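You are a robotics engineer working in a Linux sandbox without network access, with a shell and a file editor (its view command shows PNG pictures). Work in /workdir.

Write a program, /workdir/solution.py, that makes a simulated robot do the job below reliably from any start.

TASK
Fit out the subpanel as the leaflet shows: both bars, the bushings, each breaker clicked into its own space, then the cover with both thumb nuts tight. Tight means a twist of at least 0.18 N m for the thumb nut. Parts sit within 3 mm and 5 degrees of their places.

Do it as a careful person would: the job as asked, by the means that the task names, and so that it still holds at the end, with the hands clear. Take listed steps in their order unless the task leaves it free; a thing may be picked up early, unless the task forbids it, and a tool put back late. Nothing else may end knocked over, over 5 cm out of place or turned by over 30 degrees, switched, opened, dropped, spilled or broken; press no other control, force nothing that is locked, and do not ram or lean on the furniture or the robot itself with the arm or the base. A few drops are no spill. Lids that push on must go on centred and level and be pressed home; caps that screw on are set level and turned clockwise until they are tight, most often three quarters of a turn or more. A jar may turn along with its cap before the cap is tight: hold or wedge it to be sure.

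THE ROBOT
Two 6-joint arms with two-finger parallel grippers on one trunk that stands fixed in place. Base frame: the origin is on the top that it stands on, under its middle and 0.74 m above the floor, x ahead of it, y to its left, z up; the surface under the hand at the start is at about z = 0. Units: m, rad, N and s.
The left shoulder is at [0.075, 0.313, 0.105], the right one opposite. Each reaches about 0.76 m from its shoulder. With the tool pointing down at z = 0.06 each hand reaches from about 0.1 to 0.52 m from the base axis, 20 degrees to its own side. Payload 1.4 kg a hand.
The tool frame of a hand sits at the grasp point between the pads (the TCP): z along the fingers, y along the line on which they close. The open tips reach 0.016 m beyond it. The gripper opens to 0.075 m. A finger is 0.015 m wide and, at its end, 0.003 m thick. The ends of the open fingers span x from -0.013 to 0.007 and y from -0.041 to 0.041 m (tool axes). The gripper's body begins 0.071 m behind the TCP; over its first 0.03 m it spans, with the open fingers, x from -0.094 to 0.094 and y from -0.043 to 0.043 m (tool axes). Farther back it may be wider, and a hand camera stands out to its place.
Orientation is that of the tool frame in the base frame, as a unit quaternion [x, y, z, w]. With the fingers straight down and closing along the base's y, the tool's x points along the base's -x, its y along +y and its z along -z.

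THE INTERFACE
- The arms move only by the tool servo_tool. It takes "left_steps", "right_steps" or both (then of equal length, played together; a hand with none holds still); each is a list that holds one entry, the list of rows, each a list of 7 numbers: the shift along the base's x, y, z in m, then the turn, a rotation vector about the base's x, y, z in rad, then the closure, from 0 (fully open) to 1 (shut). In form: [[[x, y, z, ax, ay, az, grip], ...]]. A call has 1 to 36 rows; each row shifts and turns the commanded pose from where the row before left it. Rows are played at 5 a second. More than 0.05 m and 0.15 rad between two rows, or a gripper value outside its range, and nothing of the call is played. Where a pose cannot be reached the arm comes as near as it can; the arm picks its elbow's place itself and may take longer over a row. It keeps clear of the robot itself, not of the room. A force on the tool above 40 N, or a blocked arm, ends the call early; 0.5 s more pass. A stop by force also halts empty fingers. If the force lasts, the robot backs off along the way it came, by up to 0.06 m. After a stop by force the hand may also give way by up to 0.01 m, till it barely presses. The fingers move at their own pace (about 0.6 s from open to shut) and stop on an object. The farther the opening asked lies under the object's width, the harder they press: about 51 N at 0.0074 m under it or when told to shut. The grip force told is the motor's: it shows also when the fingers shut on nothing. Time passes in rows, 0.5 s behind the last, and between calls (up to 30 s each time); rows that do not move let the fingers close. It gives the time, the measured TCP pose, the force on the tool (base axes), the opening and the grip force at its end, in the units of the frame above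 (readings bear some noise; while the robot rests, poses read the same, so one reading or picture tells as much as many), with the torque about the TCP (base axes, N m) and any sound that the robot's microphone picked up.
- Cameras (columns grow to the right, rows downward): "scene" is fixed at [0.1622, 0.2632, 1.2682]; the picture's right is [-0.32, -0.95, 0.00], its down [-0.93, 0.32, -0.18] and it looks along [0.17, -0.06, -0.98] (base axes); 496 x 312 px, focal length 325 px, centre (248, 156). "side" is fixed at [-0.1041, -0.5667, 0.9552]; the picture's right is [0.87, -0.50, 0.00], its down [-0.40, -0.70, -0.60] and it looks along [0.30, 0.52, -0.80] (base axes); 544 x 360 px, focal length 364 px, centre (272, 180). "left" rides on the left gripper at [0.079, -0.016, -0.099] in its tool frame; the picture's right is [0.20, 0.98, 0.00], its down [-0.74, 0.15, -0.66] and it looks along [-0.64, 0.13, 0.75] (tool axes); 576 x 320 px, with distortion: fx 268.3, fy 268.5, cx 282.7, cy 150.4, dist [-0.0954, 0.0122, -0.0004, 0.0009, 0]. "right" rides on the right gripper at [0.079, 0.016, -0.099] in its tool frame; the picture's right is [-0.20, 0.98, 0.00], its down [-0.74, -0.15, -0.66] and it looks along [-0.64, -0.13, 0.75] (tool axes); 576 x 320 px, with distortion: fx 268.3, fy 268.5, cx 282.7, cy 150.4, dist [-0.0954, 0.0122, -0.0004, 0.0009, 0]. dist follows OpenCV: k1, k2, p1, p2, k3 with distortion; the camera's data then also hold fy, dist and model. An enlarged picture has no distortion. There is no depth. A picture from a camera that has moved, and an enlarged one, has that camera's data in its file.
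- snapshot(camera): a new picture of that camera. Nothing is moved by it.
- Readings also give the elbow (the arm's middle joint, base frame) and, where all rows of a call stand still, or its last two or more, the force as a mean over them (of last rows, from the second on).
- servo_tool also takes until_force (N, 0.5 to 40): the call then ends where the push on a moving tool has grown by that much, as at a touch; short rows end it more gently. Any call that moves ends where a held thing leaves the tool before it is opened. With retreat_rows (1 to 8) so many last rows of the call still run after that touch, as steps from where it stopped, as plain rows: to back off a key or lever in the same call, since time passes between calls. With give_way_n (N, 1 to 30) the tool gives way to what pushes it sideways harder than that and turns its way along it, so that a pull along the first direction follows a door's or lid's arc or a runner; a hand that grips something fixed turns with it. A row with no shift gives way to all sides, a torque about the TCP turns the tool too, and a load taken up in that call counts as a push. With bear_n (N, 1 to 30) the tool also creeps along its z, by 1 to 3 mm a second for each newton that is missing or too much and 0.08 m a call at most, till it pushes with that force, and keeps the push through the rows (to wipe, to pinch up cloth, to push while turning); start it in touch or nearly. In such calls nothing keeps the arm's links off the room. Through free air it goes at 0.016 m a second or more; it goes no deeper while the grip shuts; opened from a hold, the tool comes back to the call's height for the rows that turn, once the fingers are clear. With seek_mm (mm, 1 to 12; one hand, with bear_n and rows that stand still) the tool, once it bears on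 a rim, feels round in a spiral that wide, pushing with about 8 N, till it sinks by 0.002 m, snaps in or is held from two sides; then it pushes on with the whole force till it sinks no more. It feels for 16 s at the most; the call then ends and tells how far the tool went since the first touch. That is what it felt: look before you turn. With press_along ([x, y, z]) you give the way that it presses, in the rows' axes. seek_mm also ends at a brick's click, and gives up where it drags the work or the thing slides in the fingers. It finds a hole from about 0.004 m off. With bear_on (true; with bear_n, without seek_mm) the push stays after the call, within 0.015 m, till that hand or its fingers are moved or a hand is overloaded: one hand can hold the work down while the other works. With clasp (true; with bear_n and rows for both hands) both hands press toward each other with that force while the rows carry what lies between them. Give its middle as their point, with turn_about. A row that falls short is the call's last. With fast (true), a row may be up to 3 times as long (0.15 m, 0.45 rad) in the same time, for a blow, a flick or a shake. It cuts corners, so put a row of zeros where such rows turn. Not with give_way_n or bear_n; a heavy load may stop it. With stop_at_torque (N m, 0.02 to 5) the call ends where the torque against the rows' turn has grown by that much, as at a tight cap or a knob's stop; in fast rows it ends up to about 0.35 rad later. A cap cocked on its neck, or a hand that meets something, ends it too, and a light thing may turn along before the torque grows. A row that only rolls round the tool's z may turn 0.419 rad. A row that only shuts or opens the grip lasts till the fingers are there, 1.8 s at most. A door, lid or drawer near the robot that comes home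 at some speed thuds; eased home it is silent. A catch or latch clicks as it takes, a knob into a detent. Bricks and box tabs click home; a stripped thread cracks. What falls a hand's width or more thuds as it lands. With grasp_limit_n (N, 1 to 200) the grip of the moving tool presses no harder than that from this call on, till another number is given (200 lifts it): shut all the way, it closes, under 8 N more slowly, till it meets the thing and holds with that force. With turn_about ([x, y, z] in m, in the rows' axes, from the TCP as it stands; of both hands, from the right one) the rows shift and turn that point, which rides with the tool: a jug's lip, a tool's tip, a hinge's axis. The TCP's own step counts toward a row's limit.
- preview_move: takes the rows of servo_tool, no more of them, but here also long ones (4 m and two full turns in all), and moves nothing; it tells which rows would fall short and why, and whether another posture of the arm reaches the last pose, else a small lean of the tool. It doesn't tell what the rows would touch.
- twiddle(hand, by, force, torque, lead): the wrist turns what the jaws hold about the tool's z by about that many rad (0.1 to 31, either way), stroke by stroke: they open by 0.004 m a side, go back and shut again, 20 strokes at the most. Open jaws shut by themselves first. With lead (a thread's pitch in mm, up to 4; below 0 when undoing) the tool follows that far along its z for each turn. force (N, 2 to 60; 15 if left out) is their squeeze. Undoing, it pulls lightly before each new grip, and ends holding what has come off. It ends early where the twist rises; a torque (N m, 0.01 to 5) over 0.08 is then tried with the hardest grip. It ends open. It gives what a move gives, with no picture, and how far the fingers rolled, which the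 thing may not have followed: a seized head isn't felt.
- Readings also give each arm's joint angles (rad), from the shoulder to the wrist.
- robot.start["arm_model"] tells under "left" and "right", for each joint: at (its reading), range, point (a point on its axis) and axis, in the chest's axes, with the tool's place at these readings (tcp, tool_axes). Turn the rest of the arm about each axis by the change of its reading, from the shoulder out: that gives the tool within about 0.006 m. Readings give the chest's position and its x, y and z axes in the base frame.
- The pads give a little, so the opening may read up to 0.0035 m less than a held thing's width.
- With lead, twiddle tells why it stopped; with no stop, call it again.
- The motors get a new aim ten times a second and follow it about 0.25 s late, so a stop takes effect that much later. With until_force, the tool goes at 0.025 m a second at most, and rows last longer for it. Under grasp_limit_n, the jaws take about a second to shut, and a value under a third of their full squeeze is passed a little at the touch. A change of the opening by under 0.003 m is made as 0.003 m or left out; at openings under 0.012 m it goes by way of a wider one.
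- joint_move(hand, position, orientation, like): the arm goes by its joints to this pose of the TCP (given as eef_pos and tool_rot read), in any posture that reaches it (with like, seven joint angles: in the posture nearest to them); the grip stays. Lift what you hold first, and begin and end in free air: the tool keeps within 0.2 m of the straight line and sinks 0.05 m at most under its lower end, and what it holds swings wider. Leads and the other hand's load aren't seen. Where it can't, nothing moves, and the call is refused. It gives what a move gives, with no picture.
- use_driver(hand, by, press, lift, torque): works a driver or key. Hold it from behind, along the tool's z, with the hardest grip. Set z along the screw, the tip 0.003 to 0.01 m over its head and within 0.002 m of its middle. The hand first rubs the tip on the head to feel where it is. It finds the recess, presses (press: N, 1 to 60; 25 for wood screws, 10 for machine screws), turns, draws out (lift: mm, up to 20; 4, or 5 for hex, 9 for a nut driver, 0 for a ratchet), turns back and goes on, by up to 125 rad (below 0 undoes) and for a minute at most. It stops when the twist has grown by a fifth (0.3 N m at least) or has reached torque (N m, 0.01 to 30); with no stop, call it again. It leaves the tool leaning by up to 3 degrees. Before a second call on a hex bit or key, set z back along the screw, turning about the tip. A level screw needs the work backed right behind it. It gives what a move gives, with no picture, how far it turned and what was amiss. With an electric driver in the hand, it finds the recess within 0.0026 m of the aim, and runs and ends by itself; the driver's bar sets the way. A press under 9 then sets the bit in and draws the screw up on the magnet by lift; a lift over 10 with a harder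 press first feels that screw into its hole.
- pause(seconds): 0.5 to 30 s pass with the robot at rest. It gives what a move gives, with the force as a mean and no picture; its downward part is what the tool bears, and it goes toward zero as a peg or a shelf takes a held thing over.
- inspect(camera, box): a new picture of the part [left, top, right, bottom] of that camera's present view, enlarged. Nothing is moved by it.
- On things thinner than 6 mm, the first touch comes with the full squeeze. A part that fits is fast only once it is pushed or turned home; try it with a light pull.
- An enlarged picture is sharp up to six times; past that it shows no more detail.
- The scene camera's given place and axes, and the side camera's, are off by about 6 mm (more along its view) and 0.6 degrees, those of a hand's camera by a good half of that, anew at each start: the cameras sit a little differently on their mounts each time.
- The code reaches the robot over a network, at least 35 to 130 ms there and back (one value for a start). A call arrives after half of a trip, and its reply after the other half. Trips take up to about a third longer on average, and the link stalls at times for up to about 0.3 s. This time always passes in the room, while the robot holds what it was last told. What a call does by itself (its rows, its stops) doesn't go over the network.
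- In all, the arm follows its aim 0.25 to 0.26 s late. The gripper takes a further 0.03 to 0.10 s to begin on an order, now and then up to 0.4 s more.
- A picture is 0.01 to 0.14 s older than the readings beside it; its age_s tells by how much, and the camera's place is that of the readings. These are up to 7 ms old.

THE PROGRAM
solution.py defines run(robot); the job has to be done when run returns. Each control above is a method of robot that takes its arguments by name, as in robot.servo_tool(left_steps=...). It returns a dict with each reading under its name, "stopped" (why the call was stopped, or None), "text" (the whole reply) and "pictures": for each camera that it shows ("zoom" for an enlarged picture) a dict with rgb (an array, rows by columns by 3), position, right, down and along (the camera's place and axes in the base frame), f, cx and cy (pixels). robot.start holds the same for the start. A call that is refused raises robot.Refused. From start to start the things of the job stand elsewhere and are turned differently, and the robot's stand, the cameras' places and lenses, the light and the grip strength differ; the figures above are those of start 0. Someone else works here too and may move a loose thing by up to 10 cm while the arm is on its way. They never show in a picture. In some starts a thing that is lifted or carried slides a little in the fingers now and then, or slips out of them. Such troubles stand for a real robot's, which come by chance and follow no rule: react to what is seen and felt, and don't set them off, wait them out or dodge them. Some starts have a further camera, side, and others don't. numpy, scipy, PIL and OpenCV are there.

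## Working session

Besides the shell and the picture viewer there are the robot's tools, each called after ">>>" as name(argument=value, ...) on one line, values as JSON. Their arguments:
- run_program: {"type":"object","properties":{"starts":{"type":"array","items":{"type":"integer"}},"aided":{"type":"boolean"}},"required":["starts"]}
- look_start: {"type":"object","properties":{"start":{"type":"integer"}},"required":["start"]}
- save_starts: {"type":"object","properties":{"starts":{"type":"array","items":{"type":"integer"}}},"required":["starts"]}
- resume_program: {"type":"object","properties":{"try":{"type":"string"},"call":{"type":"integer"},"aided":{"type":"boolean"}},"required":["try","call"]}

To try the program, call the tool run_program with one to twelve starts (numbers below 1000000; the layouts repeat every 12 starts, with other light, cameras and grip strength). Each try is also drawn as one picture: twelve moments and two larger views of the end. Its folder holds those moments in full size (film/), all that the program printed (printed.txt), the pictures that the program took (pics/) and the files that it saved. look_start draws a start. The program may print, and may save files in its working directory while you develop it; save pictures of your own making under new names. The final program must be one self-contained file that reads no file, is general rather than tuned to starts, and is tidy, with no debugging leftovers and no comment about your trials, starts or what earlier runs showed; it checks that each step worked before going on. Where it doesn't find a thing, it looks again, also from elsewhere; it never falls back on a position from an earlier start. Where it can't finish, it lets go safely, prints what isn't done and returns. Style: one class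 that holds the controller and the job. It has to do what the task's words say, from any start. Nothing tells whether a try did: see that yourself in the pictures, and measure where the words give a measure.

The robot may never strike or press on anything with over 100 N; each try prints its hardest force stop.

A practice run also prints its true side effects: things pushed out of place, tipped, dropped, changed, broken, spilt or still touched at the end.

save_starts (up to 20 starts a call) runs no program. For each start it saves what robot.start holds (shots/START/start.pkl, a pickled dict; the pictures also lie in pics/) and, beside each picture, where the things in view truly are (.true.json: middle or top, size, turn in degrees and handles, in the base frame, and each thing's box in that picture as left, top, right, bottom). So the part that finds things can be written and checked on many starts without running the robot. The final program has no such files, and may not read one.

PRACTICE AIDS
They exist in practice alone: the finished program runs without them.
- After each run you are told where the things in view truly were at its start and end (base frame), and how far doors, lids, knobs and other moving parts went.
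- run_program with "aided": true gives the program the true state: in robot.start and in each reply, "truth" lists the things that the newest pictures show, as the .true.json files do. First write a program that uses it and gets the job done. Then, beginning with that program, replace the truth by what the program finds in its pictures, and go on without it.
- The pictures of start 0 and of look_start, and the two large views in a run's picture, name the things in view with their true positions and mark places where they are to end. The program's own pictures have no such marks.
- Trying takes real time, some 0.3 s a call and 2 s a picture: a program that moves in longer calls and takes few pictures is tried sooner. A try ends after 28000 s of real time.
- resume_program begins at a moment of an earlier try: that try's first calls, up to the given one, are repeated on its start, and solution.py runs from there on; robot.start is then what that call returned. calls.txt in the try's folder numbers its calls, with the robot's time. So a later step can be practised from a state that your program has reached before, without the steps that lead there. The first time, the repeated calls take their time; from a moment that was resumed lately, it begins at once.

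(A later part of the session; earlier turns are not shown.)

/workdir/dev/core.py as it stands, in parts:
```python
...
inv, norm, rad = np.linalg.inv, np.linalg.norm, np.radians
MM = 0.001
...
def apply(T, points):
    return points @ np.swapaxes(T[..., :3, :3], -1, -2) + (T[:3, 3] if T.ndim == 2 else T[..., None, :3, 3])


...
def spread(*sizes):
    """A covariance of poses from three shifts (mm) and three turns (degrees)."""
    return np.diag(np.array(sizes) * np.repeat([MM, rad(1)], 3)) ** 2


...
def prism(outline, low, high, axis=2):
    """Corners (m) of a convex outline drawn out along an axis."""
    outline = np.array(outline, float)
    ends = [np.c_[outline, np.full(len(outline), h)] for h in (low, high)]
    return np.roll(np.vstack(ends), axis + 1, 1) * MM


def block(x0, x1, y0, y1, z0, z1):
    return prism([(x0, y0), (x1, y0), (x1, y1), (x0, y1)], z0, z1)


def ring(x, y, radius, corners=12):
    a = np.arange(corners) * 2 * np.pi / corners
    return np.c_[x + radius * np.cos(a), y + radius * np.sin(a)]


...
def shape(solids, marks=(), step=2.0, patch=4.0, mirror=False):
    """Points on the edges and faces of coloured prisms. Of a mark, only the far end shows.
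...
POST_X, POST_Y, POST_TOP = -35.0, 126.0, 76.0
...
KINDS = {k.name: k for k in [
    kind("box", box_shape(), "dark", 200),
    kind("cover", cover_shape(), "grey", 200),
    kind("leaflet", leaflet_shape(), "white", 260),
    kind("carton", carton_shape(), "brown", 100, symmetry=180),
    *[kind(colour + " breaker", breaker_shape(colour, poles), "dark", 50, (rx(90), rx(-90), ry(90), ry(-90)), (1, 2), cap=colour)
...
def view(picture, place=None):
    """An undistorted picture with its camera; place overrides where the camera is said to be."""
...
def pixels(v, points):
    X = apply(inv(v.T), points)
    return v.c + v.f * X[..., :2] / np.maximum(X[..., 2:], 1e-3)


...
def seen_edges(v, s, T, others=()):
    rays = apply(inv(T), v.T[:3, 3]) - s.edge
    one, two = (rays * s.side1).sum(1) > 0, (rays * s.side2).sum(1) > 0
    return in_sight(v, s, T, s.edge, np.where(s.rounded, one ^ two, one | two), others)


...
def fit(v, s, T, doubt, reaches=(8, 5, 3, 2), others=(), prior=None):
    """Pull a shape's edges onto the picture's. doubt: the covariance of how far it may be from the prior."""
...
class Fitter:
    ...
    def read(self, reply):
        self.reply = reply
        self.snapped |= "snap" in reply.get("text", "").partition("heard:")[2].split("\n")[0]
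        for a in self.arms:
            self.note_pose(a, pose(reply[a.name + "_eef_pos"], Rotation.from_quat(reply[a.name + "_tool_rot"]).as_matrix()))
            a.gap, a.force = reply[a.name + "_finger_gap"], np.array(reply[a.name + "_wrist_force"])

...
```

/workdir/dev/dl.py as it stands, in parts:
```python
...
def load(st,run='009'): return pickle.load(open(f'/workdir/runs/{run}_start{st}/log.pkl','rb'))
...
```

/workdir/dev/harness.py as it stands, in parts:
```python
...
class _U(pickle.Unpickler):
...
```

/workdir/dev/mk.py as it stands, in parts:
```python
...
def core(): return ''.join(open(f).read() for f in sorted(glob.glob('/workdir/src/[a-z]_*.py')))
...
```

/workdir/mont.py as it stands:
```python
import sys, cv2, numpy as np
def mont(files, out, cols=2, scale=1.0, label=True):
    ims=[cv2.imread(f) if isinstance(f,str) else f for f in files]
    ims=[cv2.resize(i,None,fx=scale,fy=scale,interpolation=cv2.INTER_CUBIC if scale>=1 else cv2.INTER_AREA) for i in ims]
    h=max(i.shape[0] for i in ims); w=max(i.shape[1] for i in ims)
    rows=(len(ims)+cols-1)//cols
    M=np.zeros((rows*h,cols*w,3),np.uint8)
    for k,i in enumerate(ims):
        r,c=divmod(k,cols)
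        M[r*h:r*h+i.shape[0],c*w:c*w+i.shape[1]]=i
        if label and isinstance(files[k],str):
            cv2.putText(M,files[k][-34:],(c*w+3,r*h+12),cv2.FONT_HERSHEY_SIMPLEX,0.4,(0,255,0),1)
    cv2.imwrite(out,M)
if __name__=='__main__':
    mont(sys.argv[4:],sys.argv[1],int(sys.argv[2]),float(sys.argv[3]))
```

```bash
cd /workdir; cat dev/harness.py dev/x4.py dev/mk.py dev/ed.py dev/ov.py dev/t_plan.py; ls runs
```

```text
import pickle, time, os, traceback, json
np.set_printoptions(precision=4, suppress=True, linewidth=200)
def _f(x, n=1): return '[' + ' '.join('%.*f' % (n, v) for v in np.ravel(x)) + ']'
def _p(x): return _f(np.asarray(x)[:3] / MM) + _f(np.degrees(np.asarray(x)[3:]))
def _short(k): return ''.join(w[:2] for w in k.name.split())
class Spy:
    def __init__(s, robot): s._r = robot; s.start = robot.start; s.Refused = robot.Refused; s.calls = 0; s.truth = None; s.pics = 0
    def __getattr__(s, name):
        def call(**kw):
            s.calls += 1; r = getattr(s._r, name)(**kw); s.pics += name == 'inspect'
            if r.get('truth') is not None: s.truth = r['truth']
            return r
        return call
class _P(pickle.Pickler):
    def persistent_id(s, o): return o.name if isinstance(o, NS) and hasattr(o, 'yaws') else None
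class _U(pickle.Unpickler):
    def persistent_load(s, n): return KINDS[n]
class Dev(Fitter):
    SAVE = True
    def __init__(self, robot, state=None):
        self.out = open('log.txt', 'w'); self.t0 = time.time(); self.shown = None; self.npic = 0; spy = Spy(robot)
        if state:
            d = _U(open(state, 'rb')).load(); spy.calls = d.pop('calls'); self.__dict__.update(d); self.robot = spy
        else: super().__init__(spy)
    def log(self, *a):
        print('%4d %5.0f' % (self.robot.calls, self.reply.get('time_s', -1)), *a, file=self.out, flush=True)
    def mark(self, tag):
        self.flush(); d = {k: v for k, v in self.__dict__.items() if k not in ('out', 'robot', 'shown', 't0', 'npic')}
        d['reply'] = {k: v for k, v in self.reply.items() if k != 'pictures'}; d['calls'] = self.robot.calls
        _P(open('state_%d.pkl' % self.robot.calls, 'wb')).dump(d); self.log('== MARK', tag, 'real %.0f cpu %.0f pics %d' % (time.time() - self.t0, time.process_time(), self.robot.pics))
    def flush(self):
        if self.shown is not None:
            n, v, marks = self.shown; self.shown = None; sc = 1 if v.source is self.scene else 1.5
            im = cv2.resize(v.rgb[..., ::-1], None, fx=sc, fy=sc, interpolation=cv2.INTER_CUBIC)
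            cs, _ = cv2.findContours(v.blind, cv2.RETR_LIST, cv2.CHAIN_APPROX_SIMPLE); cv2.polylines(im, [(c * sc).astype(np.int32) for c in cs], True, (255, 128, 0), 1)
            for uv, col in marks:
                for u in uv: cv2.circle(im, tuple(np.round(((u + .5) * sc - .5) * 8).astype(int)), 5, col, -1, cv2.LINE_AA, 3)
            cv2.putText(im, str(n), (4, 16), 0, 0.55, (255, 0, 255), 2); os.makedirs('ov', exist_ok=True); cv2.imwrite('ov/%d.jpg' % n, im, [cv2.IMWRITE_JPEG_QUALITY, 88])
    def picture(self, source, around=None):
        self.flush(); v = super().picture(source, around); self.shown = (self.robot.calls, v, [])
        self.log('PIC', source.name, 'f %.0f' % v.f)
        if self.SAVE:
            os.makedirs('raw', exist_ok=True)
            _P(open('raw/%d.pkl' % self.robot.calls, 'wb')).dump(dict(jpg=cv2.imencode('.jpg', v.rgb, [cv2.IMWRITE_JPEG_QUALITY, 97, cv2.IMWRITE_JPEG_SAMPLING_FACTOR, cv2.IMWRITE_JPEG_SAMPLING_FACTOR_444])[1], T=v.T, f=v.f, c=v.c, blind=cv2.imencode('.png', v.blind)[1], source=source.name,
                tool=None if source is self.scene else self.tool(source), gap=getattr(source, 'gap', 0), truth=self.robot.truth,
                things=[(t.kind, self.place_of(t), 'table' if t.parent is None else 'box' if t.parent is self.box else 'hand', (lambda H: H @ self.P @ H.T)(self.sensitivity(v, t))) for t in self.things]))
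        return v
    def true_error(self, thing):
        c = apply(self.place_of(thing), thing.kind.shape.centre); tr = [t for t in self.robot.truth or [] if thing.kind.name in t['name'].replace('double ', '')]
        if not tr: return ''
        t = min(tr, key=lambda t: norm(c - t['centre'])); return 'true-err ' + _f((c - t['centre']) / MM, 0) + ' tilt %s' % t['tilt']
    def observe(self, v, thing):
        old, eye = self.place_of(thing), v.T; f = super().observe(v, thing); s = thing.kind.shape
        if f.count:
            w = NS(**{**vars(v), 'T': eye}); self.shown and self.shown[2].append((pixels(w, apply(f.T, s.edge[seen_edges(w, s, f.T, self.covering(w, thing))])), (0, 255, 0) if f.seen else (0, 0, 255)))
            j = getattr(f, 'verdict', None)
            self.log('  obs', _short(thing.kind), 'T' if thing.parent is None else 'B' if thing.parent is self.box else 'H', f.seen, 'n%d m%.2f s%.0f' % (f.count, f.match, getattr(f, 'surprise', -1)), _p(apart(s, f.T, old)), 'j%.2f sh%.2f' % (j.score, j.shown) if j else '', self.true_error(thing))
        return f
    def play(self, a, poses, **o):
        r0 = a.read; r = super().play(a, poses, **o); pickle.dump((a.name, r0, np.array(poses[-3:]), a.read, a.force, r, o), open('moves.pkl', 'ab')); txt = self.reply['text']
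        odd = [l for l in txt.split('\n') if not l.startswith(('left', 'right', 'time_s', 'chest', 'truth', 'stopped'))]
        self.log('  mv', a.name[0], len(poses), _f(self.tool(a)[:3, 3] / MM), 'miss', _p(np.r_[a.read[:3, 3] - poses[-1][:3, 3], rotvec(a.read @ inv(poses[-1]))]), 'F', _f(a.force, 0), 'gap %.1f' % (a.gap / MM), o or '', (r or '')[:90], ' '.join(odd)[:300])
        if not r and not o and distance(a.read, poses[-1])[0] > 0.008 and a.force[2] < 8: self.log('  TEXT', _f(a.q, 3), _f(self.reply[a.name + '_joint angles'], 3), [l[:400] for l in txt.split('\n') if not l.startswith(('left_', 'right_', 'time_s', 'chest', 'truth'))])
        return r
    def take(self, a, thing, g):
        self.log('TAKE', thing.kind.name, a.name, 'axis', g.axis, 'odd' * g.odd, 'lean %.0f' % np.degrees(np.arccos(np.clip(-(self.place_of(thing) @ g.G)[2, 2], -1, 1))), _f(self.place_of(thing)[:3, 3] / MM, 0))
        super().take(a, thing, g); self.log('  in hand vs grasp', _p(untwist(thing.T @ g.G)))
    def put_down(self, a, place):
        self.log('PUT', _f(place[:3, 3] / MM, 0)); super().put_down(a, place)
    def where(self, thing, seat, tag=''):
        d, r = self.misfit(thing, seat); self.log('  FIT', tag, _f(d), _f(r))
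    def enter(self, a, seat, entry, height):
        self.where(a.held, seat, 'lined'); super().enter(a, seat, entry, height); self.where(a.held, seat, 'entered')
    def press(self, a, force):
        r = super().press(a, force); self.log('  PRESS', r); return r
    def sits(self, a, thing, seat):
        r = super().sits(a, thing, seat); self.where(thing, seat, 'sits %s' % r); return r
    def hand_over(self, thing, parent, place, doubt):
        if parent is thing.parent and parent in self.arms: self.log('  SLID', _p(apart(thing.kind.shape, place, self.place_of(thing))))
        super().hand_over(thing, parent, place, doubt)
    def adopt(self, v, found):
        self.log('  ADOPT', found.kind.name, _f(found.T[:3, 3] / MM, 0), 'up', _f(found.T[2, :3]), 'score %.2f' % found.score); super().adopt(v, found)
    def recover(self):
        self.log('RECOVER'); super().recover()
    def persist(self, what, work, *args):
        def logged(*a):
            try: work(*a)
            except Exception as e: self.log('!! TROUBLE', what, repr(e)[:300]); raise
        self.log('STEP', what); r = super().persist(what, logged, *args); self.mark('done ' + what if r else 'FAILED ' + what); return r
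    def cal(self):
        for a in self.arms: l = self.x[a.slot]; self.log('CAL', a.name, _f(np.degrees(l[:10]), 2), _p(l[MOUNT]), 'sd', _p(np.sqrt(np.diag(self.P))[a.slot][MOUNT]))
        self.log('CAL scene', _p(self.x[self.scene.slot]), 'box', _p(untwist(self.box.T)))
def guarded(body, robot, state=None):
    F = Dev(robot, state)
    try: body(F)
    except Exception as e:
        F.log(traceback.format_exc()); print('EXC', repr(e)[:200])
    F.mark('end')
def body(F):
    F.persist('prepare',F.prepare); F.cal()
    todo=steps()[12:13] if os.getcwd().endswith('start13') else steps()[:13]
    for name,seats in todo:
        if not F.persist(name,F.fit_out,name,seats): return
    a,seat=F.fetch('nut',steps()[13][1]); F.line_up(a,seat,ENTRY['nut']); F.mark('nut lined')
def run(robot): guarded(body,robot)
import sys,glob
def core(): return ''.join(open(f).read() for f in sorted(glob.glob('/workdir/src/[a-z]_*.py')))
if __name__=='__main__':
    src=core(); open('/workdir/dev/core.py','w').write(src)
    if len(sys.argv)>1:
        open('/workdir/solution.py','w').write(src+('' if sys.argv[1]=='final' else '\n\nimport sys; sys.path.insert(0,"/workdir/dev")\n'+''.join(open(f'/workdir/dev/{a}.py').read() for a in sys.argv[1:])))
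import glob
def sub(f,a,b,n=1):
    f=glob.glob(f'/workdir/src/{f}_*.py')[0] if len(f)==1 else f
    s=open(f).read(); assert s.count(a)>=1,(f,a); open(f,'w').write(s.replace(a,b,n))
def method(f,name,new):
    """replace a whole def (method or function) by name"""
    import re
    f=glob.glob(f'/workdir/src/{f}_*.py')[0]; s=open(f).read()
    m=re.search(r'^( *)def %s\(.*?(?=\n\n+(?:\1)?[^\s]|\n\n+ {0,4}(?:def |@|# ---)|\n*\Z)'%name,s,re.S|re.M); assert m,name
    open(f,'w').write(s[:m.start()]+new.strip('\n')+s[m.end():])
import sys,glob; sys.path.insert(0,'/workdir'); import mont,cv2
# usage: ov.py run:call,call run:call ... [cols scale]
fs=[]; rest=[]
for a in sys.argv[1:]:
    if ':' in a:
        r,cs=a.split(':'); n,s=r.split('_'); fs+=[cv2.imread(f'/workdir/runs/{int(n):03d}_start{s}/ov/{c}.jpg') for c in cs.split(',')]
    else: rest.append(float(a))
mont.mont([f for f in fs if f is not None],'/workdir/v/a.png',int(rest[0]) if rest else 2,rest[1] if len(rest)>1 else 0.8)
# offline: survey from saved mosaics, then plan and route the whole job kinematically
from dl import *
class Fake:
    def __init__(s,st):
        s.L=load(st); s.start=pickle.load(open(f'/workdir/shots/{st%12}/start.pkl','rb')); s.tiles=[]
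    def inspect(s,camera,box): return {'pictures':{'zoom':s.tiles.pop(0)}}
def surveyed(st):
    import os
    r=Fake(st); F=Fitter(r); F.scene.lens=view(r.L[0]['pic']).T; c=f'/tmp/sv{st}.pkl'
    if os.path.exists(c):
        th,F.x,F.P,F.slats,F.to_slats=pickle.load(open(c,'rb'))
        F.things=[NS(**{**t,'kind':KINDS[t['kind']]}) for t in th]; F.box=F.things[0]; return F
    for tag in('up','park'):
        P=[l for l in r.L if l['tag']==tag]; F.read(P[0]['last']); r.tiles=[l['pic'] for l in P]
        v=F.picture(F.scene); F.check(v); F.search(v)
    print(st,'missing',[n for n in STOCK if F.missing(n)],'lost',[t.kind.name for t in F.things if t.lost])
    F.things=[t for t in F.things if not t.lost]
    pickle.dump(([{**vars(t),'kind':t.kind.name} for t in F.things],F.x,F.P,F.slats,F.to_slats),open(c,'wb')); return F
def put(F,a,q): F.note_pose(a,F.reading_for(a,q))
if __name__=='__main__':
  for st in map(int,sys.argv[1:]) if sys.argv[1:] else STARTS:
    t0=time.time(); F=surveyed(st); t1=time.time(); out=[]; tp=0
    for a in F.arms: put(F,a,F.parking(a))
    def go(a,T,gap):
        b=F.other(a); put(F,b,F.parking(b)); a.gap=gap; q=F.nearest(a,shifted(T,HOVER*UP))
        try: F.route(a,q,gap)
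        except RuntimeError as e: out.append('NOWAY')
        put(F,a,q)
    for name,seats in steps():
        goals=[F.box.T@s for s in seats]; opts=[t for t in F.loose() if t.kind.name==name]
        if not opts: out.append(name+' none'); continue
        s=''.join(w[0] for w in name.split())+':'
        for _ in range(5):
            t=time.time(); cs=[c for c in(F.plan(th,goals) for th in opts) if c]; tp+=time.time()-t
            if not cs: s+='NOPLAN'; F.hand_over(opts[0],F.box,goals[0],spread(*[1]*6)); break
            c=min(cs,key=lambda c:c.cost); th=c.thing; opts=[th]; a=c.arm; g=c.grasp; lean=lambda T:'%.0f'%np.degrees(np.arccos(np.clip(-T[2,2],-1,1)))
            s+='%s%d%s(%s>%s)'%(a.name[0],g.axis,'*%.1f'%g.cost if g.odd else '',lean(th.T@g.G),lean(c.place@g.G))
            go(a,th.T@g.G,g.opening); F.hand_over(th,a,F.tool(a)@inv(g.G),spread(*[1]*6)); th.grasp=g
            go(a,shifted(c.place,(F.held_short(th.kind,g) if c.final else 0)*UP)@g.G,g.width); F.hand_over(th,F.box if c.final else None,c.place,spread(*[1]*6)); a.gap=g.opening
            if c.final: break
        out.append(s)
    print(st,'plan %.0f all %.0f'%(tp,time.time()-t1),' '.join(o for o in out if '*' in o or 'NO' in o),flush=True)
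002_start2
003_start2
004_start14
004_start2
005_start14
006_start0
006_start11
006_start5
006_start9
007_start9
008_start9
009_start0
009_start10
009_start13
009_start15
009_start18
009_start20
009_start23
009_start26
009_start31
009_start4
009_start5
009_start9
010_start13
010_start31
011_start13
012_start13
012_start31
013_start13
013_start31
014_start31
015_start31
016_start31
017_start31
018_start31
019_start31
020_start31
```

```bash
cd /workdir; grep -h "MARK\|TROUBLE" runs/013_start13/log.txt runs/013_start31/log.txt | cut -c1-170; tail -32 runs/013_start13/log.txt | cut -c1-220; cat dev/x6.py | head -40
```

```text
  50   107 == MARK done prepare real 89 cpu 22 pics 32
 105   157 == MARK done cover real 148 cpu 26 pics 49
 122   176 == MARK nut lined real 169 cpu 27 pics 53
 122   176 == MARK end real 169 cpu 27 pics 53
  49   101 == MARK done prepare real 89 cpu 26 pics 32
  75   122 !! TROUBLE neutral bar RuntimeError('the right arm was held up on its way: None')
  85   125 !! TROUBLE neutral bar RuntimeError('the right arm was held up on its way: None')
  95   128 !! TROUBLE neutral bar RuntimeError('the right arm was held up on its way: None')
 105   133 !! TROUBLE neutral bar RuntimeError('the right arm was held up on its way: None')
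 130   148 == MARK done neutral bar real 145 cpu 34 pics 83
 192   221 == MARK done ground bar real 214 cpu 38 pics 104
 204   227 !! TROUBLE bushing RuntimeError('a thing is not where it was')
 237   253 == MARK done bushing real 259 cpu 42 pics 129
 270   281 == MARK done bushing real 293 cpu 45 pics 144
 280   290 !! TROUBLE bushing RuntimeError('the right arm was held up on its way: None')
 305   306 !! TROUBLE bushing RuntimeError('the fingers did not close on the bushing')
 316   310 !! TROUBLE bushing RuntimeError('the right arm was held up on its way: None')
 329   327 !! TROUBLE bushing RuntimeError('a thing is not where it was')
 342   347 !! TROUBLE bushing RuntimeError('a thing is not where it was')
 366   370 !! TROUBLE bushing RuntimeError('a thing is not where it was')
 390   394 !! TROUBLE bushing RuntimeError('a thing is not where it was')
 414   417 !! TROUBLE bushing RuntimeError('a thing is not where it was')
 438   440 !! TROUBLE bushing RuntimeError('a thing is not where it was')
 462   464 !! TROUBLE bushing RuntimeError('a thing is not where it was')
 462   464 == MARK FAILED bushing real 471 cpu 72 pics 289
 462   464 == MARK end real 471 cpu 72 pics 289
 105   157 == MARK done cover real 148 cpu 26 pics 49
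 105   157 TAKE nut left axis 1  lean 0 [343 -95 0]
 106   161   mv l 13 [340.8 -96.4 67.2] miss [-1.8 -1.8 2.2][-0.4 -0.1 0.1] F [-3 3 -0] gap 17.8   
 107   162   mv l 1 [341.5 -97.3 67.7] miss [0.6 -0.9 0.5][0.0 -0.0 -0.3] F [-2 3 -2] gap 34.8   
 108   162 PIC left f 228
 108   162   obs bo T True n263 m0.73 s2 [-1.3 -0.5 -0.0][-0.2 0.2 -0.2]  
 108   162   obs nu T True n60 m0.75 s1 [-0.8 0.2 0.1][-0.0 -0.0 -3.5] j2.11 sh1.00 true-err [3 7 -0] tilt 0
 108   162   obs whbr T True n126 m0.85 s2 [-0.7 -1.0 0.8][-0.2 0.1 0.3] j1.85 sh0.38 true-err [7 9 0] tilt 90
 108   162   obs whbr T None n36 m0.95 s2 [-0.1 -0.1 -0.8][-0.0 0.2 0.0] j1.59 sh0.14 true-err [1 10 0] tilt 90
 108   162   obs orbr T None n73 m0.98 s1 [-0.1 0.5 -0.0][-0.2 0.1 0.1] j2.07 sh0.25 true-err [6 6 0] tilt 90
 109   162 PIC left f 546
 109   162   obs nu T True n58 m0.39 s1 [0.1 0.3 0.1][-0.0 -0.0 2.1]  true-err [3 8 -0] tilt 0
 110   163   mv l 2 [340.1 -92.5 40.6] miss [-1.9 1.0 -1.4][0.0 -0.0 -0.1] F [3 -3 0] gap 34.8   
 111   164   mv l 1 [342.9 -94.3 42.4] miss [0.8 -0.9 0.4][-0.2 -0.2 -0.1] F [-3 5 -1] gap 34.8   
 112   165   mv l 2 [340.8 -92.0 24.4] miss [-1.3 1.5 -1.7][0.4 0.3 -0.1] F [2 -4 0] gap 34.8   
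 113   166   mv l 1 [343.4 -93.6 27.1] miss [1.2 -0.2 1.1][-0.1 -0.0 0.0] F [2 -2 0] gap 34.8   
 114   167   mv l 1 [341.9 -93.0 19.4] miss [-0.3 0.5 -0.6][0.2 0.2 -0.1] F [2 -3 -1] gap 34.8   
 115   168   mv l 1 [341.7 -93.2 19.2] miss [-0.2 -0.3 -0.2][0.1 -0.3 -0.1] F [2 -2 1] gap 24.4   
 116   169   mv l 2 [342.1 -94.3 50.8] miss [0.5 -1.0 1.7][-0.4 -0.3 -0.0] F [-3 3 -2] gap 24.4   
 117   169 PIC left f 411
 117   169   SLID [-3.7 -1.0 7.7][-0.4 0.1 -0.2]
 117   169   obs nu H True n44 m0.64 s1 [-0.5 0.3 0.4][-0.3 -0.1 -0.1]  true-err [1 4 7] tilt 3
 117   169   in hand vs grasp [3.7 1.7 -8.0][0.4 0.5 0.2]
 118   173   mv l 16 [260.3 283.9 110.5] miss [-0.4 1.8 -2.6][0.4 0.4 0.2] F [1 1 1] gap 24.3   
 119   173 PIC left f 228
 119   173   obs bo T True n436 m0.70 s2 [-0.7 0.8 -0.3][0.0 -0.2 0.1]  
 119   173   obs nu H True n38 m0.78 s0 [-0.1 0.2 -0.0][-0.2 0.2 -0.0]  true-err [-7 4 5] tilt 2
 120   174   mv l 2 [261.0 281.6 94.7] miss [0.7 -0.6 0.6][0.1 -0.2 -0.1] F [2 1 2] gap 24.3   
 121   175   mv l 1 [260.8 281.9 93.9] miss [0.4 -0.3 2.8][0.1 -0.3 -0.1] F [2 1 13] gap 24.2   
 122   176   mv l 1 [260.5 281.8 92.9] miss [0.1 -0.4 1.8][-0.3 -0.3 0.0] F [2 2 23] gap 24.2   
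 122   176 == MARK nut lined real 169 cpu 27 pics 53
 122   176 == MARK end real 169 cpu 27 pics 53
def body(F):
    a=F.arms[1]; C=[a.read.copy()]; Q=[a.q.copy()]
    def go(q,tag='',grip=0.7):
        q=np.array(q,float); n=int(np.abs(q-Q[0]).max()/0.05)+1
        P=[C[0]]+[forward(a.base,Q[0]+(q-Q[0])*(i+1)/n) for i in range(n)]
        rows=[[*map(float,B[:3,3]-A[:3,3]),*map(float,rotvec(B@inv(A))),grip] for A,B in zip(P,P[1:])]
        for i in range(0,n,36): F.read(F.robot.servo_tool(right_steps=[rows[i:i+36]]))
        C[0]=P[-1]; Q[0]=q; j=np.array(F.reply['right_joint angles'])[[0,1,3,4,5,6]]*[1,1,1,1,1,1]-[0,0,0,0,1.5708,0]
        if tag: F.log(tag,_f(q,2),'err',_f(j-q,3),_f(a.force,0),[l[:150] for l in F.reply['text'].split('\n') if 'reach' in l or 'stopped in' in l])
    go([0,.2,1.2,1.2,0,0])
    for q in ([0,.4,.5,1.49,0,0],[.3,.4,.5,1.49,0,0],[.645,.4,.5,1.49,0,0],[.645,.6,.5,1.49,0,0],[.645,.9,.5,1.49,0,0],[.645,.9,.7,1.49,0,0],[.645,.7,.9,1.49,0,0],[.645,.6,.7,1.49,0,0],[.9,.6,.5,1.49,0,0],[.9,.6,.5,1.2,0,0],[.645,.4,.5,1.49,0,0],[-.645,.4,.5,1.49,0,0],[-.645,.8,.5,1.49,0,0]):
        go(np.array(q)-[0,0,0,.2,0,0]); go(q,'g')
def run(robot): guarded(body,robot)
```

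```bash
cd /workdir; python3 dev/ov.py 13_13:108,109,117,119 2 0.9; python3 -c "
import sys; sys.path.insert(0,'dev')
import json,glob
t=json.load(open('shots/1/pics/000_scene.true.json')) if glob.glob('shots/1/pics/000_scene.true.json') else None
print(glob.glob('shots/1/*'),glob.glob('shots/1/pics/*'))
print([x for x in (t if isinstance(t,list) else t.get('things',t)) if 'nut' in str(x)])
"
```

```text
['shots/1/start.pkl', 'shots/1/pics'] ['shots/1/pics/000_scene.png', 'shots/1/pics/000_left.json', 'shots/1/pics/000_left.png', 'shots/1/pics/000_side.true.json', 'shots/1/pics/000_scene.json', 'shots/1/pics/000_scene.true.json', 'shots/1/pics/000_right.true.json', 'shots/1/pics/000_right.png', 'shots/1/pics/000_left.true.json', 'shots/1/pics/000_side.json', 'shots/1/pics/000_right.json', 'shots/1/pics/000_side.png']
[{'name': 'thumb nut', 'centre': [0.339, -0.101, 0.008], 'size': [0.025, 0.025, 0.015], 'yaw': 121.0, 'tilt': 0, 'foot_top_z': [0.0, 0.015], 'box': [321, 125, 329, 134]}, {'name': 'thumb nut', 'centre': [0.467, -0.026, 0.008], 'size': [0.025, 0.025, 0.015], 'yaw': 122.0, 'tilt': 0, 'foot_top_z': [0.0, 0.015], 'box': [300, 87, 308, 96]}]
```

View /workdir/v/a.png

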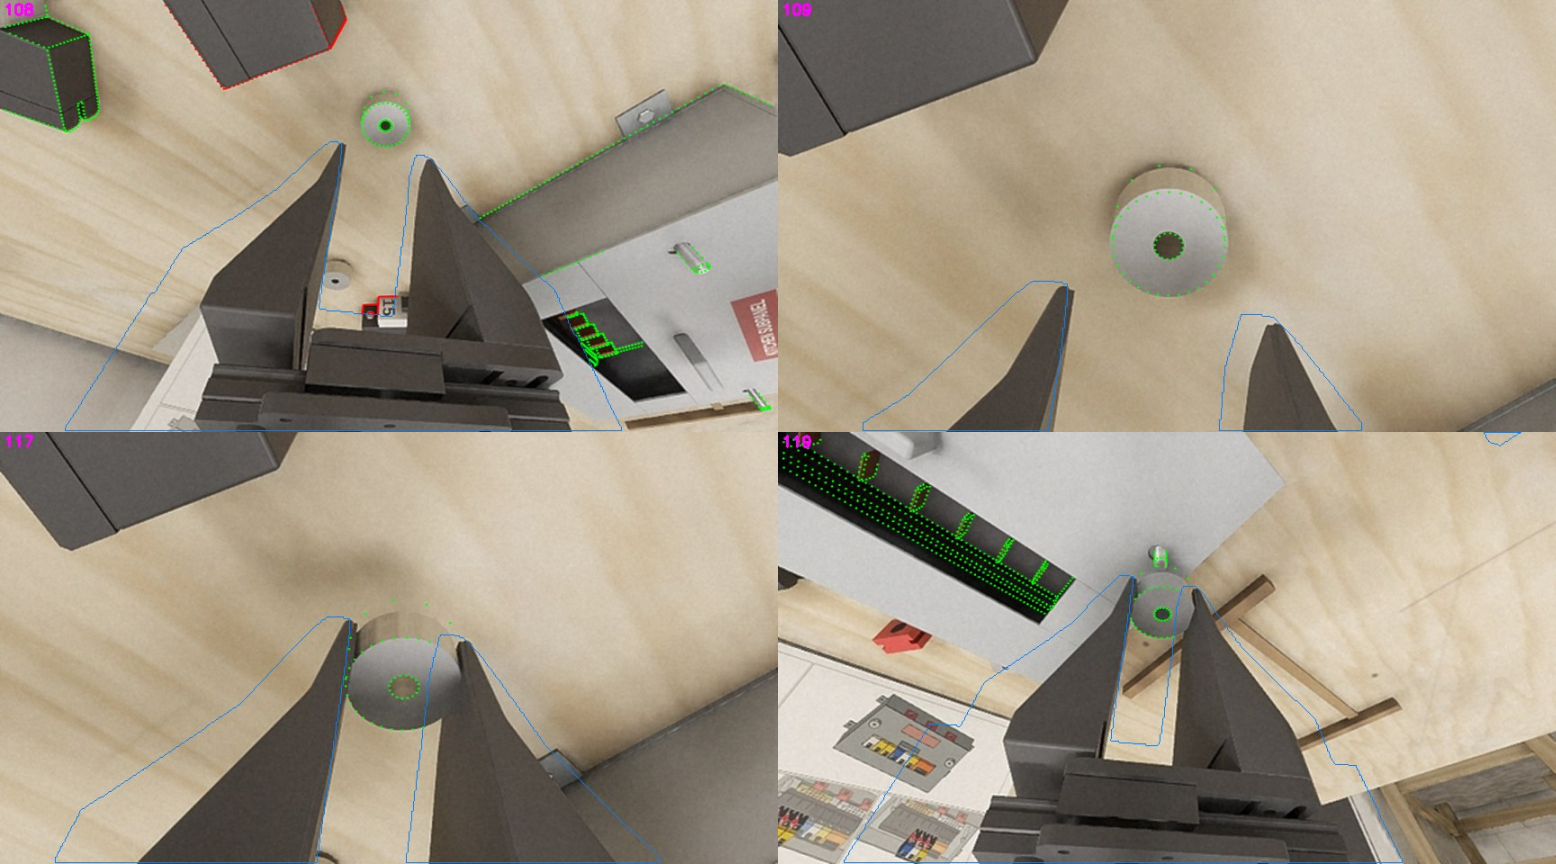

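```bash
cd /workdir; cat > /tmp/z.py <<'E'
import sys; sys.path.insert(0,'/workdir'); sys.path.insert(0,'/workdir/dev')
exec(open('/workdir/dev/core.py').read()); exec(open('/workdir/dev/harness.py').read())
import mont
ims=[]
for n,c in ((109,(290,172)),(117,(299,180))):
    d=_U(open(f'/workdir/runs/013_start13/raw/{n}.pkl','rb')).load(); im=cv2.imdecode(d['jpg'],1)[...,::-1]
    ims.append(cv2.resize(im[c[1]-70:c[1]+70,c[0]-70:c[0]+70],None,fx=5,fy=5,interpolation=cv2.INTER_CUBIC))
    for k,T,w,_ in d['things']:
        if k.name=='nut': print(n,w,apply(inv(d['T']),T[:3,3]),d['f'],(inv(d['T'])@T)[:3,2])
mont.mont(ims,'/workdir/v/a.png',2,1)
E
python3 /tmp/z.py
```

```text
109 table [-0.039   0.0577  0.2685] 545.5 [-0.0233  0.6524 -0.7575]
109 table [ 0.0021 -0.05    0.1744] 545.5 [-0.0233  0.6524 -0.7575]
117 table [-0.0404  0.0672  0.256 ] 411.3 [-0.0074  0.6585 -0.7525]
117 hand [-0.0017 -0.0201  0.1381] 411.3 [-0.0015  0.6557 -0.755 ]
```

View /workdir/v/a.png

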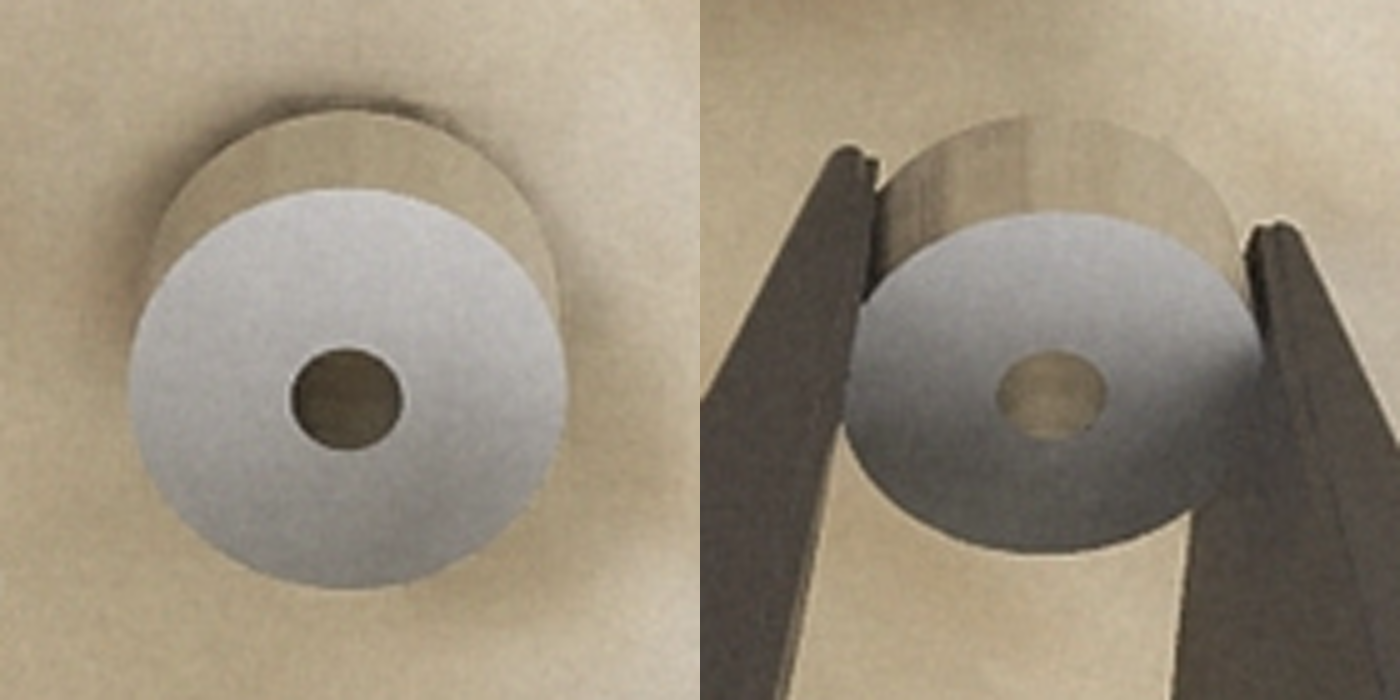

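```bash
cd /workdir; grep -h -A0 "TAKE\|in hand vs" runs/01[023]_start*/log.txt | cut -c1-110 | head -40; grep -h -B3 "obs .* H " runs/012_start*/log.txt runs/013_start*/log.txt | grep -o "gap [0-9.]*" | sort | uniq -c | sort -k3 -n | awk '{printf "%s×%s ",$3,$1}'; cat dev/dl.py; sed -n 1,60p dev/mparts.py
```

```text
  50   105 TAKE yellow breaker left axis 0  lean 42 [143 -139 12]
--
  63   119   in hand vs grasp [-3.5 0.0 0.3][0.1 6.6 -0.1]
--
  73   132 TAKE yellow breaker left axis 0  lean 6 [181 -124 0]
--
  85   144   in hand vs grasp [0.1 0.2 -0.4][0.1 0.2 0.2]
--
  83   131 TAKE yellow breaker right axis 0  lean 42 [387 -719 12]
--
  96   146   in hand vs grasp [-1.1 -0.1 -2.1][0.1 3.2 0.0]
--
 106   160 TAKE yellow breaker right axis 0  lean 0 [242 -647 0]
--
 118   170   in hand vs grasp [-1.7 -0.4 -0.9][-0.7 0.2 -0.1]
--
  50   105 TAKE neutral bar left axis 1  lean 0 [438 297 0]
--
  63   118   in hand vs grasp [-0.4 0.1 -0.4][0.1 0.0 0.0]
--
  88   139 TAKE bushing left axis 1  lean 10 [471 193 -0]
--
 100   151   in hand vs grasp [-0.1 0.1 -0.1][0.0 0.0 0.0]
--
 134   180 TAKE orange breaker right axis 0  lean 36 [353 -194 25]
--
 147   201   in hand vs grasp [0.2 -0.1 -0.8][-0.4 0.2 -0.4]
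--
 158   214 TAKE orange breaker left axis 0  lean 12 [259 -64 0]
--
 172   236   in hand vs grasp [-1.6 0.0 -1.2][0.0 0.3 0.2]
--
 201   263 TAKE yellow breaker left axis 0  lean 42 [144 -139 12]
--
    super().take(a, thing, g); self.log('  in hand vs grasp', _p(untwist(thing.T @ g.G)))
--
  83   130 TAKE neutral bar right axis 1  lean 10 [453 66 -0]
--
    super().take(a, thing, g); self.log('  in hand vs grasp', _p(untwist(thing.T @ g.G)))
--
7.8×6 13.0×6 13.1×1 13.3×4 13.4×2 15.1×10 24.3×1 24.4×1 39.6×4 39.7×2 import sys,pickle,glob,time; sys.path.insert(0,'/workdir'); sys.path.insert(0,'/workdir/dev')
from core import *
import mont
np.set_printoptions(precision=4,suppress=True,linewidth=170)
STARTS=[0,13,26,15,4,5,18,31,20,9,10,23]
def load(st,run='009'): return pickle.load(open(f'/workdir/runs/{run}_start{st}/log.pkl','rb'))
def draw(v,items,scale=1,others=(),col=(0,255,0)):
    im=cv2.resize(v.rgb[...,::-1],None,fx=scale,fy=scale,interpolation=cv2.INTER_CUBIC)
    for s,T in items:
        for u in pixels(v,apply(T,s.edge[seen_edges(v,s,T,others)])): cv2.circle(im,tuple(np.round(((u+.5)*scale-.5)*8).astype(int)),5,col,-1,cv2.LINE_AA,3)
    return im
def stitch(pics):
    H,W=pics[0]['rgb'].shape[:2]; n=int(round(len(pics)**.5))
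    p=dict(pics[0]); p['rgb']=np.vstack([np.hstack([q['rgb'] for q in pics[j*n:j*n+n]]) for j in range(n)]); return p
def ortho(v,res=0.003,h=0):
    x,y=np.meshgrid(np.arange(0.8,-0.2,-res),np.arange(1.0,-1.05,-res),indexing='ij'); U=pixels(v,np.stack([x,y,0*x+h],-1)).astype(np.float32)
    return cv2.remap(cv2.GaussianBlur(v.rgb[...,::-1].copy(),(0,0),.8),U[...,0],U[...,1],cv2.INTER_LINEAR)
from vis0 import *
import sys; sys.path.insert(0,'/workdir'); import mont
def brk(p):
    p=NS(**p); S=[block(-p.L,p.L,-p.W,p.W,p.seam,p.H),block(p.cx-p.cl,p.cx+p.cl,-p.cw,p.cw,p.H,p.cz),block(p.tx-p.tl,p.tx+p.tl,-p.tw,p.tw,p.cz,p.tz)]
    for s in(-1,1): S+=[prism([(s*p.g1,0),(s*(p.W-p.ch),0),(s*p.W,p.chz),(s*p.W,p.seam),(s*p.g,p.seam),(s*p.g,p.gz)],-p.L,p.L,0)]
    return S,[]
BRK=dict(L=37,W=12.4,seam=13,H=46,cx=0,cl=20,cw=12,cz=61,tx=7,tl=4,tw=4,tz=69,g=1.5,g1=3.5,gz=4,ch=2,chz=4)
def bush(p):
    p=NS(**p); S=[block(-p.c,p.c,-p.g,p.g,p.cz,p.H)]
    for s in(-1,1): S+=[prism([(s*p.g1,0),(s*p.W,0),(s*p.W,p.H),(s*p.g,p.H),(s*p.g,p.gz)],-p.L,p.L,0)]
    return S,[prism(ring(p.dz,0,p.dr),0,s*p.W,1) for s in(-1,1)]
BUSH=dict(L=16,W=8,H=26,c=11.5,g=2,g1=4,gz=4,cz=6,dz=15,dr=6)
def bar(p):
    p=NS(**p); return [block(-p.L,p.L,-p.W,p.W,0,p.H)]+[prism(ring(k*p.sp,0,p.sr,12),p.H,p.sz) for k in range(-2,3)],[prism(ring(s*p.hy,0,p.hr,12),0,p.H) for s in(-1,1)]
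BAR=dict(L=45,W=7,H=13,sp=10,sr=2.7,sz=15,hy=32,hr=3.2)
def nut(p):
    p=NS(**p); return [prism(ring(0,0,p.R,32),0,p.H)],[prism(ring(0,0,p.r,16),0,p.H)]
NUT=dict(R=12.5,H=15,r=3.2)
if __name__=='__main__':
    L=[l for l in pickle.load(open('/workdir/runs/005_start14/log.pkl','rb')) if l['tag']!='full']
    ims=[]
    def go(build,par,idx,hyps,fixed,show):
        s=shape(*build(par),step=0.0015); V=[];Ms=[]
        for k in idx:
            v=view(L[k]['pic']); v2=NS(**vars(v)); v2.img=cv2.resize(v.img,None,fx=.5,fy=.5,interpolation=cv2.INTER_AREA); v2.f=v.f/2; v2.c=(v.c+.5)/2-.5; res=[]
            for T in hyps(k):
                M=coarse(v2,s,inv(v.T)@T,70,(-4,0,4)); M,q,n=fit(v2,s,M,(10,6,4)); M,q,n=fit(v,s,M,(6,4,3,3)); res.append((q,M))
            q,M=max(res,key=lambda r:r[0]); V.append(v); Ms.append(M)
        par,Ms=bundle(build,par,[k for k in par if k not in fixed],V,Ms,reaches=(8,6,5,4,3,3,2,2),step=0.0015)
        s=shape(*build(par),step=0.0015); ims.extend(draw(V[i],[(s,Ms[i])],1.1) for i in show); print(np.array([(v.T@M)[:3,3] for v,M in zip(V,Ms)]).mean(0))
    def hb(k):
        c,y=([0.156,-0.631,0.0124],-7) if k<4 else([0.316,-0.561,0.0124],-104)
        return [pose(c,Rz(y+a)@Rx(b))@pose([0,0,-0.0345]) for a in(0,90,180,270) for b in(90,-90)]
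    go(brk,BRK,range(8),hb,['L'],[1,3,7])
    go(bush,BUSH,range(10,14),lambda k:[pose([0.411,-0.304,0],Rz(63))],['L'],[0,2])
    go(bar,BAR,range(14,17),lambda k:[pose([0.454,-0.141,0],Rz(82))],['L'],[2])
    mont.mont(ims,'/workdir/v/a.png',3,1)
```

```bash
cd /workdir; cat > dev/rawlib.py <<'E'
import sys,glob; sys.path.insert(0,'/workdir'); sys.path.insert(0,'/workdir/dev')
exec(open('/workdir/dev/core.py').read()); exec(open('/workdir/dev/harness.py').read())
import mont
def raw(path):
    d=_U(open(path,'rb')).load(); v=view(dict(rgb=cv2.imdecode(d['jpg'],1),f=d['f'],cx=d['c'][0]+.5,cy=d['c'][1]+.5),d['T']); v.blind=cv2.imdecode(d['blind'],0); v.d=NS(**d); return v
def draw(v,items,scale=1,col=(0,255,0)):
    im=cv2.resize(v.rgb[...,::-1],None,fx=scale,fy=scale,interpolation=cv2.INTER_CUBIC)
    for s,T in items:
        for u in pixels(v,apply(T,s.edge[seen_edges(v,s,T)])): cv2.circle(im,tuple(np.round(((u+.5)*scale-.5)*8).astype(int)),5,col,-1,cv2.LINE_AA,3)
    return im
E
cat > /tmp/z.py <<'E'
exec(open('/workdir/dev/rawlib.py').read())
def ns(r,lo,h=3.2): return shape([(prism(ring(0,0,r,48),lo,15),'grey')],[(prism(ring(0,0,h,24),lo,15),'dark')],step=1.0)
S=ns(13,14.9); out=[]
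for f in sorted(glob.glob('/workdir/runs/01[0-3]_start*/raw/*.pkl')):
    d=_U(open(f,'rb')).load()
    if d['source']=='scene': continue
    for k,T,w,_ in d['things']:
        if k.name=='nut' and w=='table':
            X=apply(inv(d['T']),T[:3,3]); u=d['c']+d['f']*X[:2]/X[2]
            if X[2]>0 and d['f']*0.025/X[2]>28 and (u>25).all() and u[0]<550 and u[1]<295:
                v=raw(f); r=fit(v,S,T,spread(5,5,.1,.1,.1,.1),(5,3,2)); r=fit(v,S,r.T,spread(15,15,15,.1,.1,.1),(3,2,2,2))
                if r.match>.6 and r.count>100: out.append(1); print(f[14:],'px %.0f'%(d['f']*0.025/X[2]),'m %.2f'%r.match,'z %.1f'%(r.T[2,3]/MM),'-> r %.2f'%(13*(v.T[2,3]-.015)/(v.T[2,3]-.015-r.T[2,3])))
v=raw('/workdir/runs/013_start13/raw/109.pkl'); T=[T for k,T,w,_ in v.d.things if k.name=='nut'][1]
for lo in (0,1,2,3,4,5):
  for h in (3.2,3.4):
    r=fit(v,ns(13,lo,h),T,spread(5,5,5,.1,.1,.1),(5,3,2,2)); print(lo,h,r.match,r.T[:3,3]/MM)
E
python3 /tmp/z.py
```

```text
010_start31/raw/86.pkl px 32 m 0.80 z 0.3 -> r 13.06
010_start31/raw/87.pkl px 80 m 0.87 z 0.4 -> r 13.08
012_start13/raw/149.pkl px 29 m 0.88 z -0.9 -> r 12.95
012_start13/raw/163.pkl px 54 m 0.77 z 0.7 -> r 13.05
013_start13/raw/108.pkl px 32 m 0.84 z 1.3 -> r 13.11
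013_start13/raw/109.pkl px 78 m 0.84 z 1.1 -> r 13.09
0 3.2 0.7186508178710938 [341.8438 -93.7602   0.7994]
0 3.4 0.7136023640632629 [341.8896 -93.7039   0.6471]
1 3.2 0.7297850847244263 [341.8227 -93.7775   0.8432]
1 3.4 0.733245313167572 [341.8645 -93.7275   0.7015]
2 3.2 0.7104218006134033 [341.8173 -93.7715   0.8347]
2 3.4 0.7140065431594849 [341.863  -93.7161   0.6834]
3 3.2 0.8006096482276917 [341.9846 -93.5945   0.4388]
3 3.4 0.8006454706192017 [342.0535 -93.5224   0.2467]
4 3.2 0.7958690524101257 [341.7469 -93.8653   1.0365]
4 3.4 0.7956489324569702 [341.776  -93.8322   0.9345]
5 3.2 0.7216260433197021 [341.7234 -93.8743   1.0858]
5 3.4 0.7107337713241577 [341.7648 -93.8258   0.9506]
```

```bash
cd /workdir; cat > /tmp/z.py <<'E'
exec(open('/workdir/dev/rawlib.py').read())
k=KINDS['cover']; ims=[]
base=[block(-97, 4.5, -147, 147, 0, 2), block(47.6, 97, -147, 147, 0, 2), block(4.5, 47.6, 103.7, 147, 0, 2), block(4.5, 47.6, -147, -103.7, 0, 2)]
marks=[(prism(ring(POST_X, s * POST_Y, 4), 0, 2), None) for s in (-1, 1)]+[(block(-78.6, -44.7, -55, 55, 0, 2), "white"), (block(-63.7, -44.7, -55, 55, 0, 2), "red")]
S0=shape([(s,'grey') for s in base],marks,step=2.0,patch=9.)
V=[]
for f in sorted(glob.glob('/workdir/runs/01[0-3]_start*/raw/*.pkl')):
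    d=_U(open(f,'rb')).load()
    if d['source']=='scene': continue
    for kk,T,w,_ in d['things']:
        if kk.name=='cover' and w!='hand':
            X=apply(inv(d['T']),apply(T,np.array([-.013,0,.01]))); u=d['c']+d['f']*X[:2]/X[2]
            if 0<X[2]<0.33 and (u>30).all() and u[0]<545 and u[1]<290:
                v=raw(f)
                if v.blind[int(u[1]),int(u[0])]: continue
                r=fit(v,S0,T,spread(4,4,4,1,1,1),(8,5,3,2,2))
                if r.match>.4 and r.count>250: V.append((f,v,r.T)); print(f,X[2],r.match,r.count)
for f,v,T in V[:12]:
    S=shape([(block(-17,-9,-30,30,2,22),'grey')],step=2.)
    u=pixels(v,apply(T,np.array([-.013,0,.01]))).astype(int); im=draw(v,[(S,T),(S0,T)],4); im=cv2.copyMakeBorder(im,260,260,260,260,0)
    ims.append(im[u[1]*4:u[1]*4+520,u[0]*4:u[0]*4+520])
mont.mont(ims,'/workdir/v/a.png',4,0.75)
E
python3 /tmp/z.py
```

```text
/workdir/runs/013_start13/raw/105.pkl 0.17360128604355118 0.787373960018158 530
/workdir/runs/013_start13/raw/108.pkl 0.2098653694524957 0.7923246026039124 582
/workdir/runs/013_start13/raw/62.pkl 0.17572086436372364 0.8523672223091125 592
```

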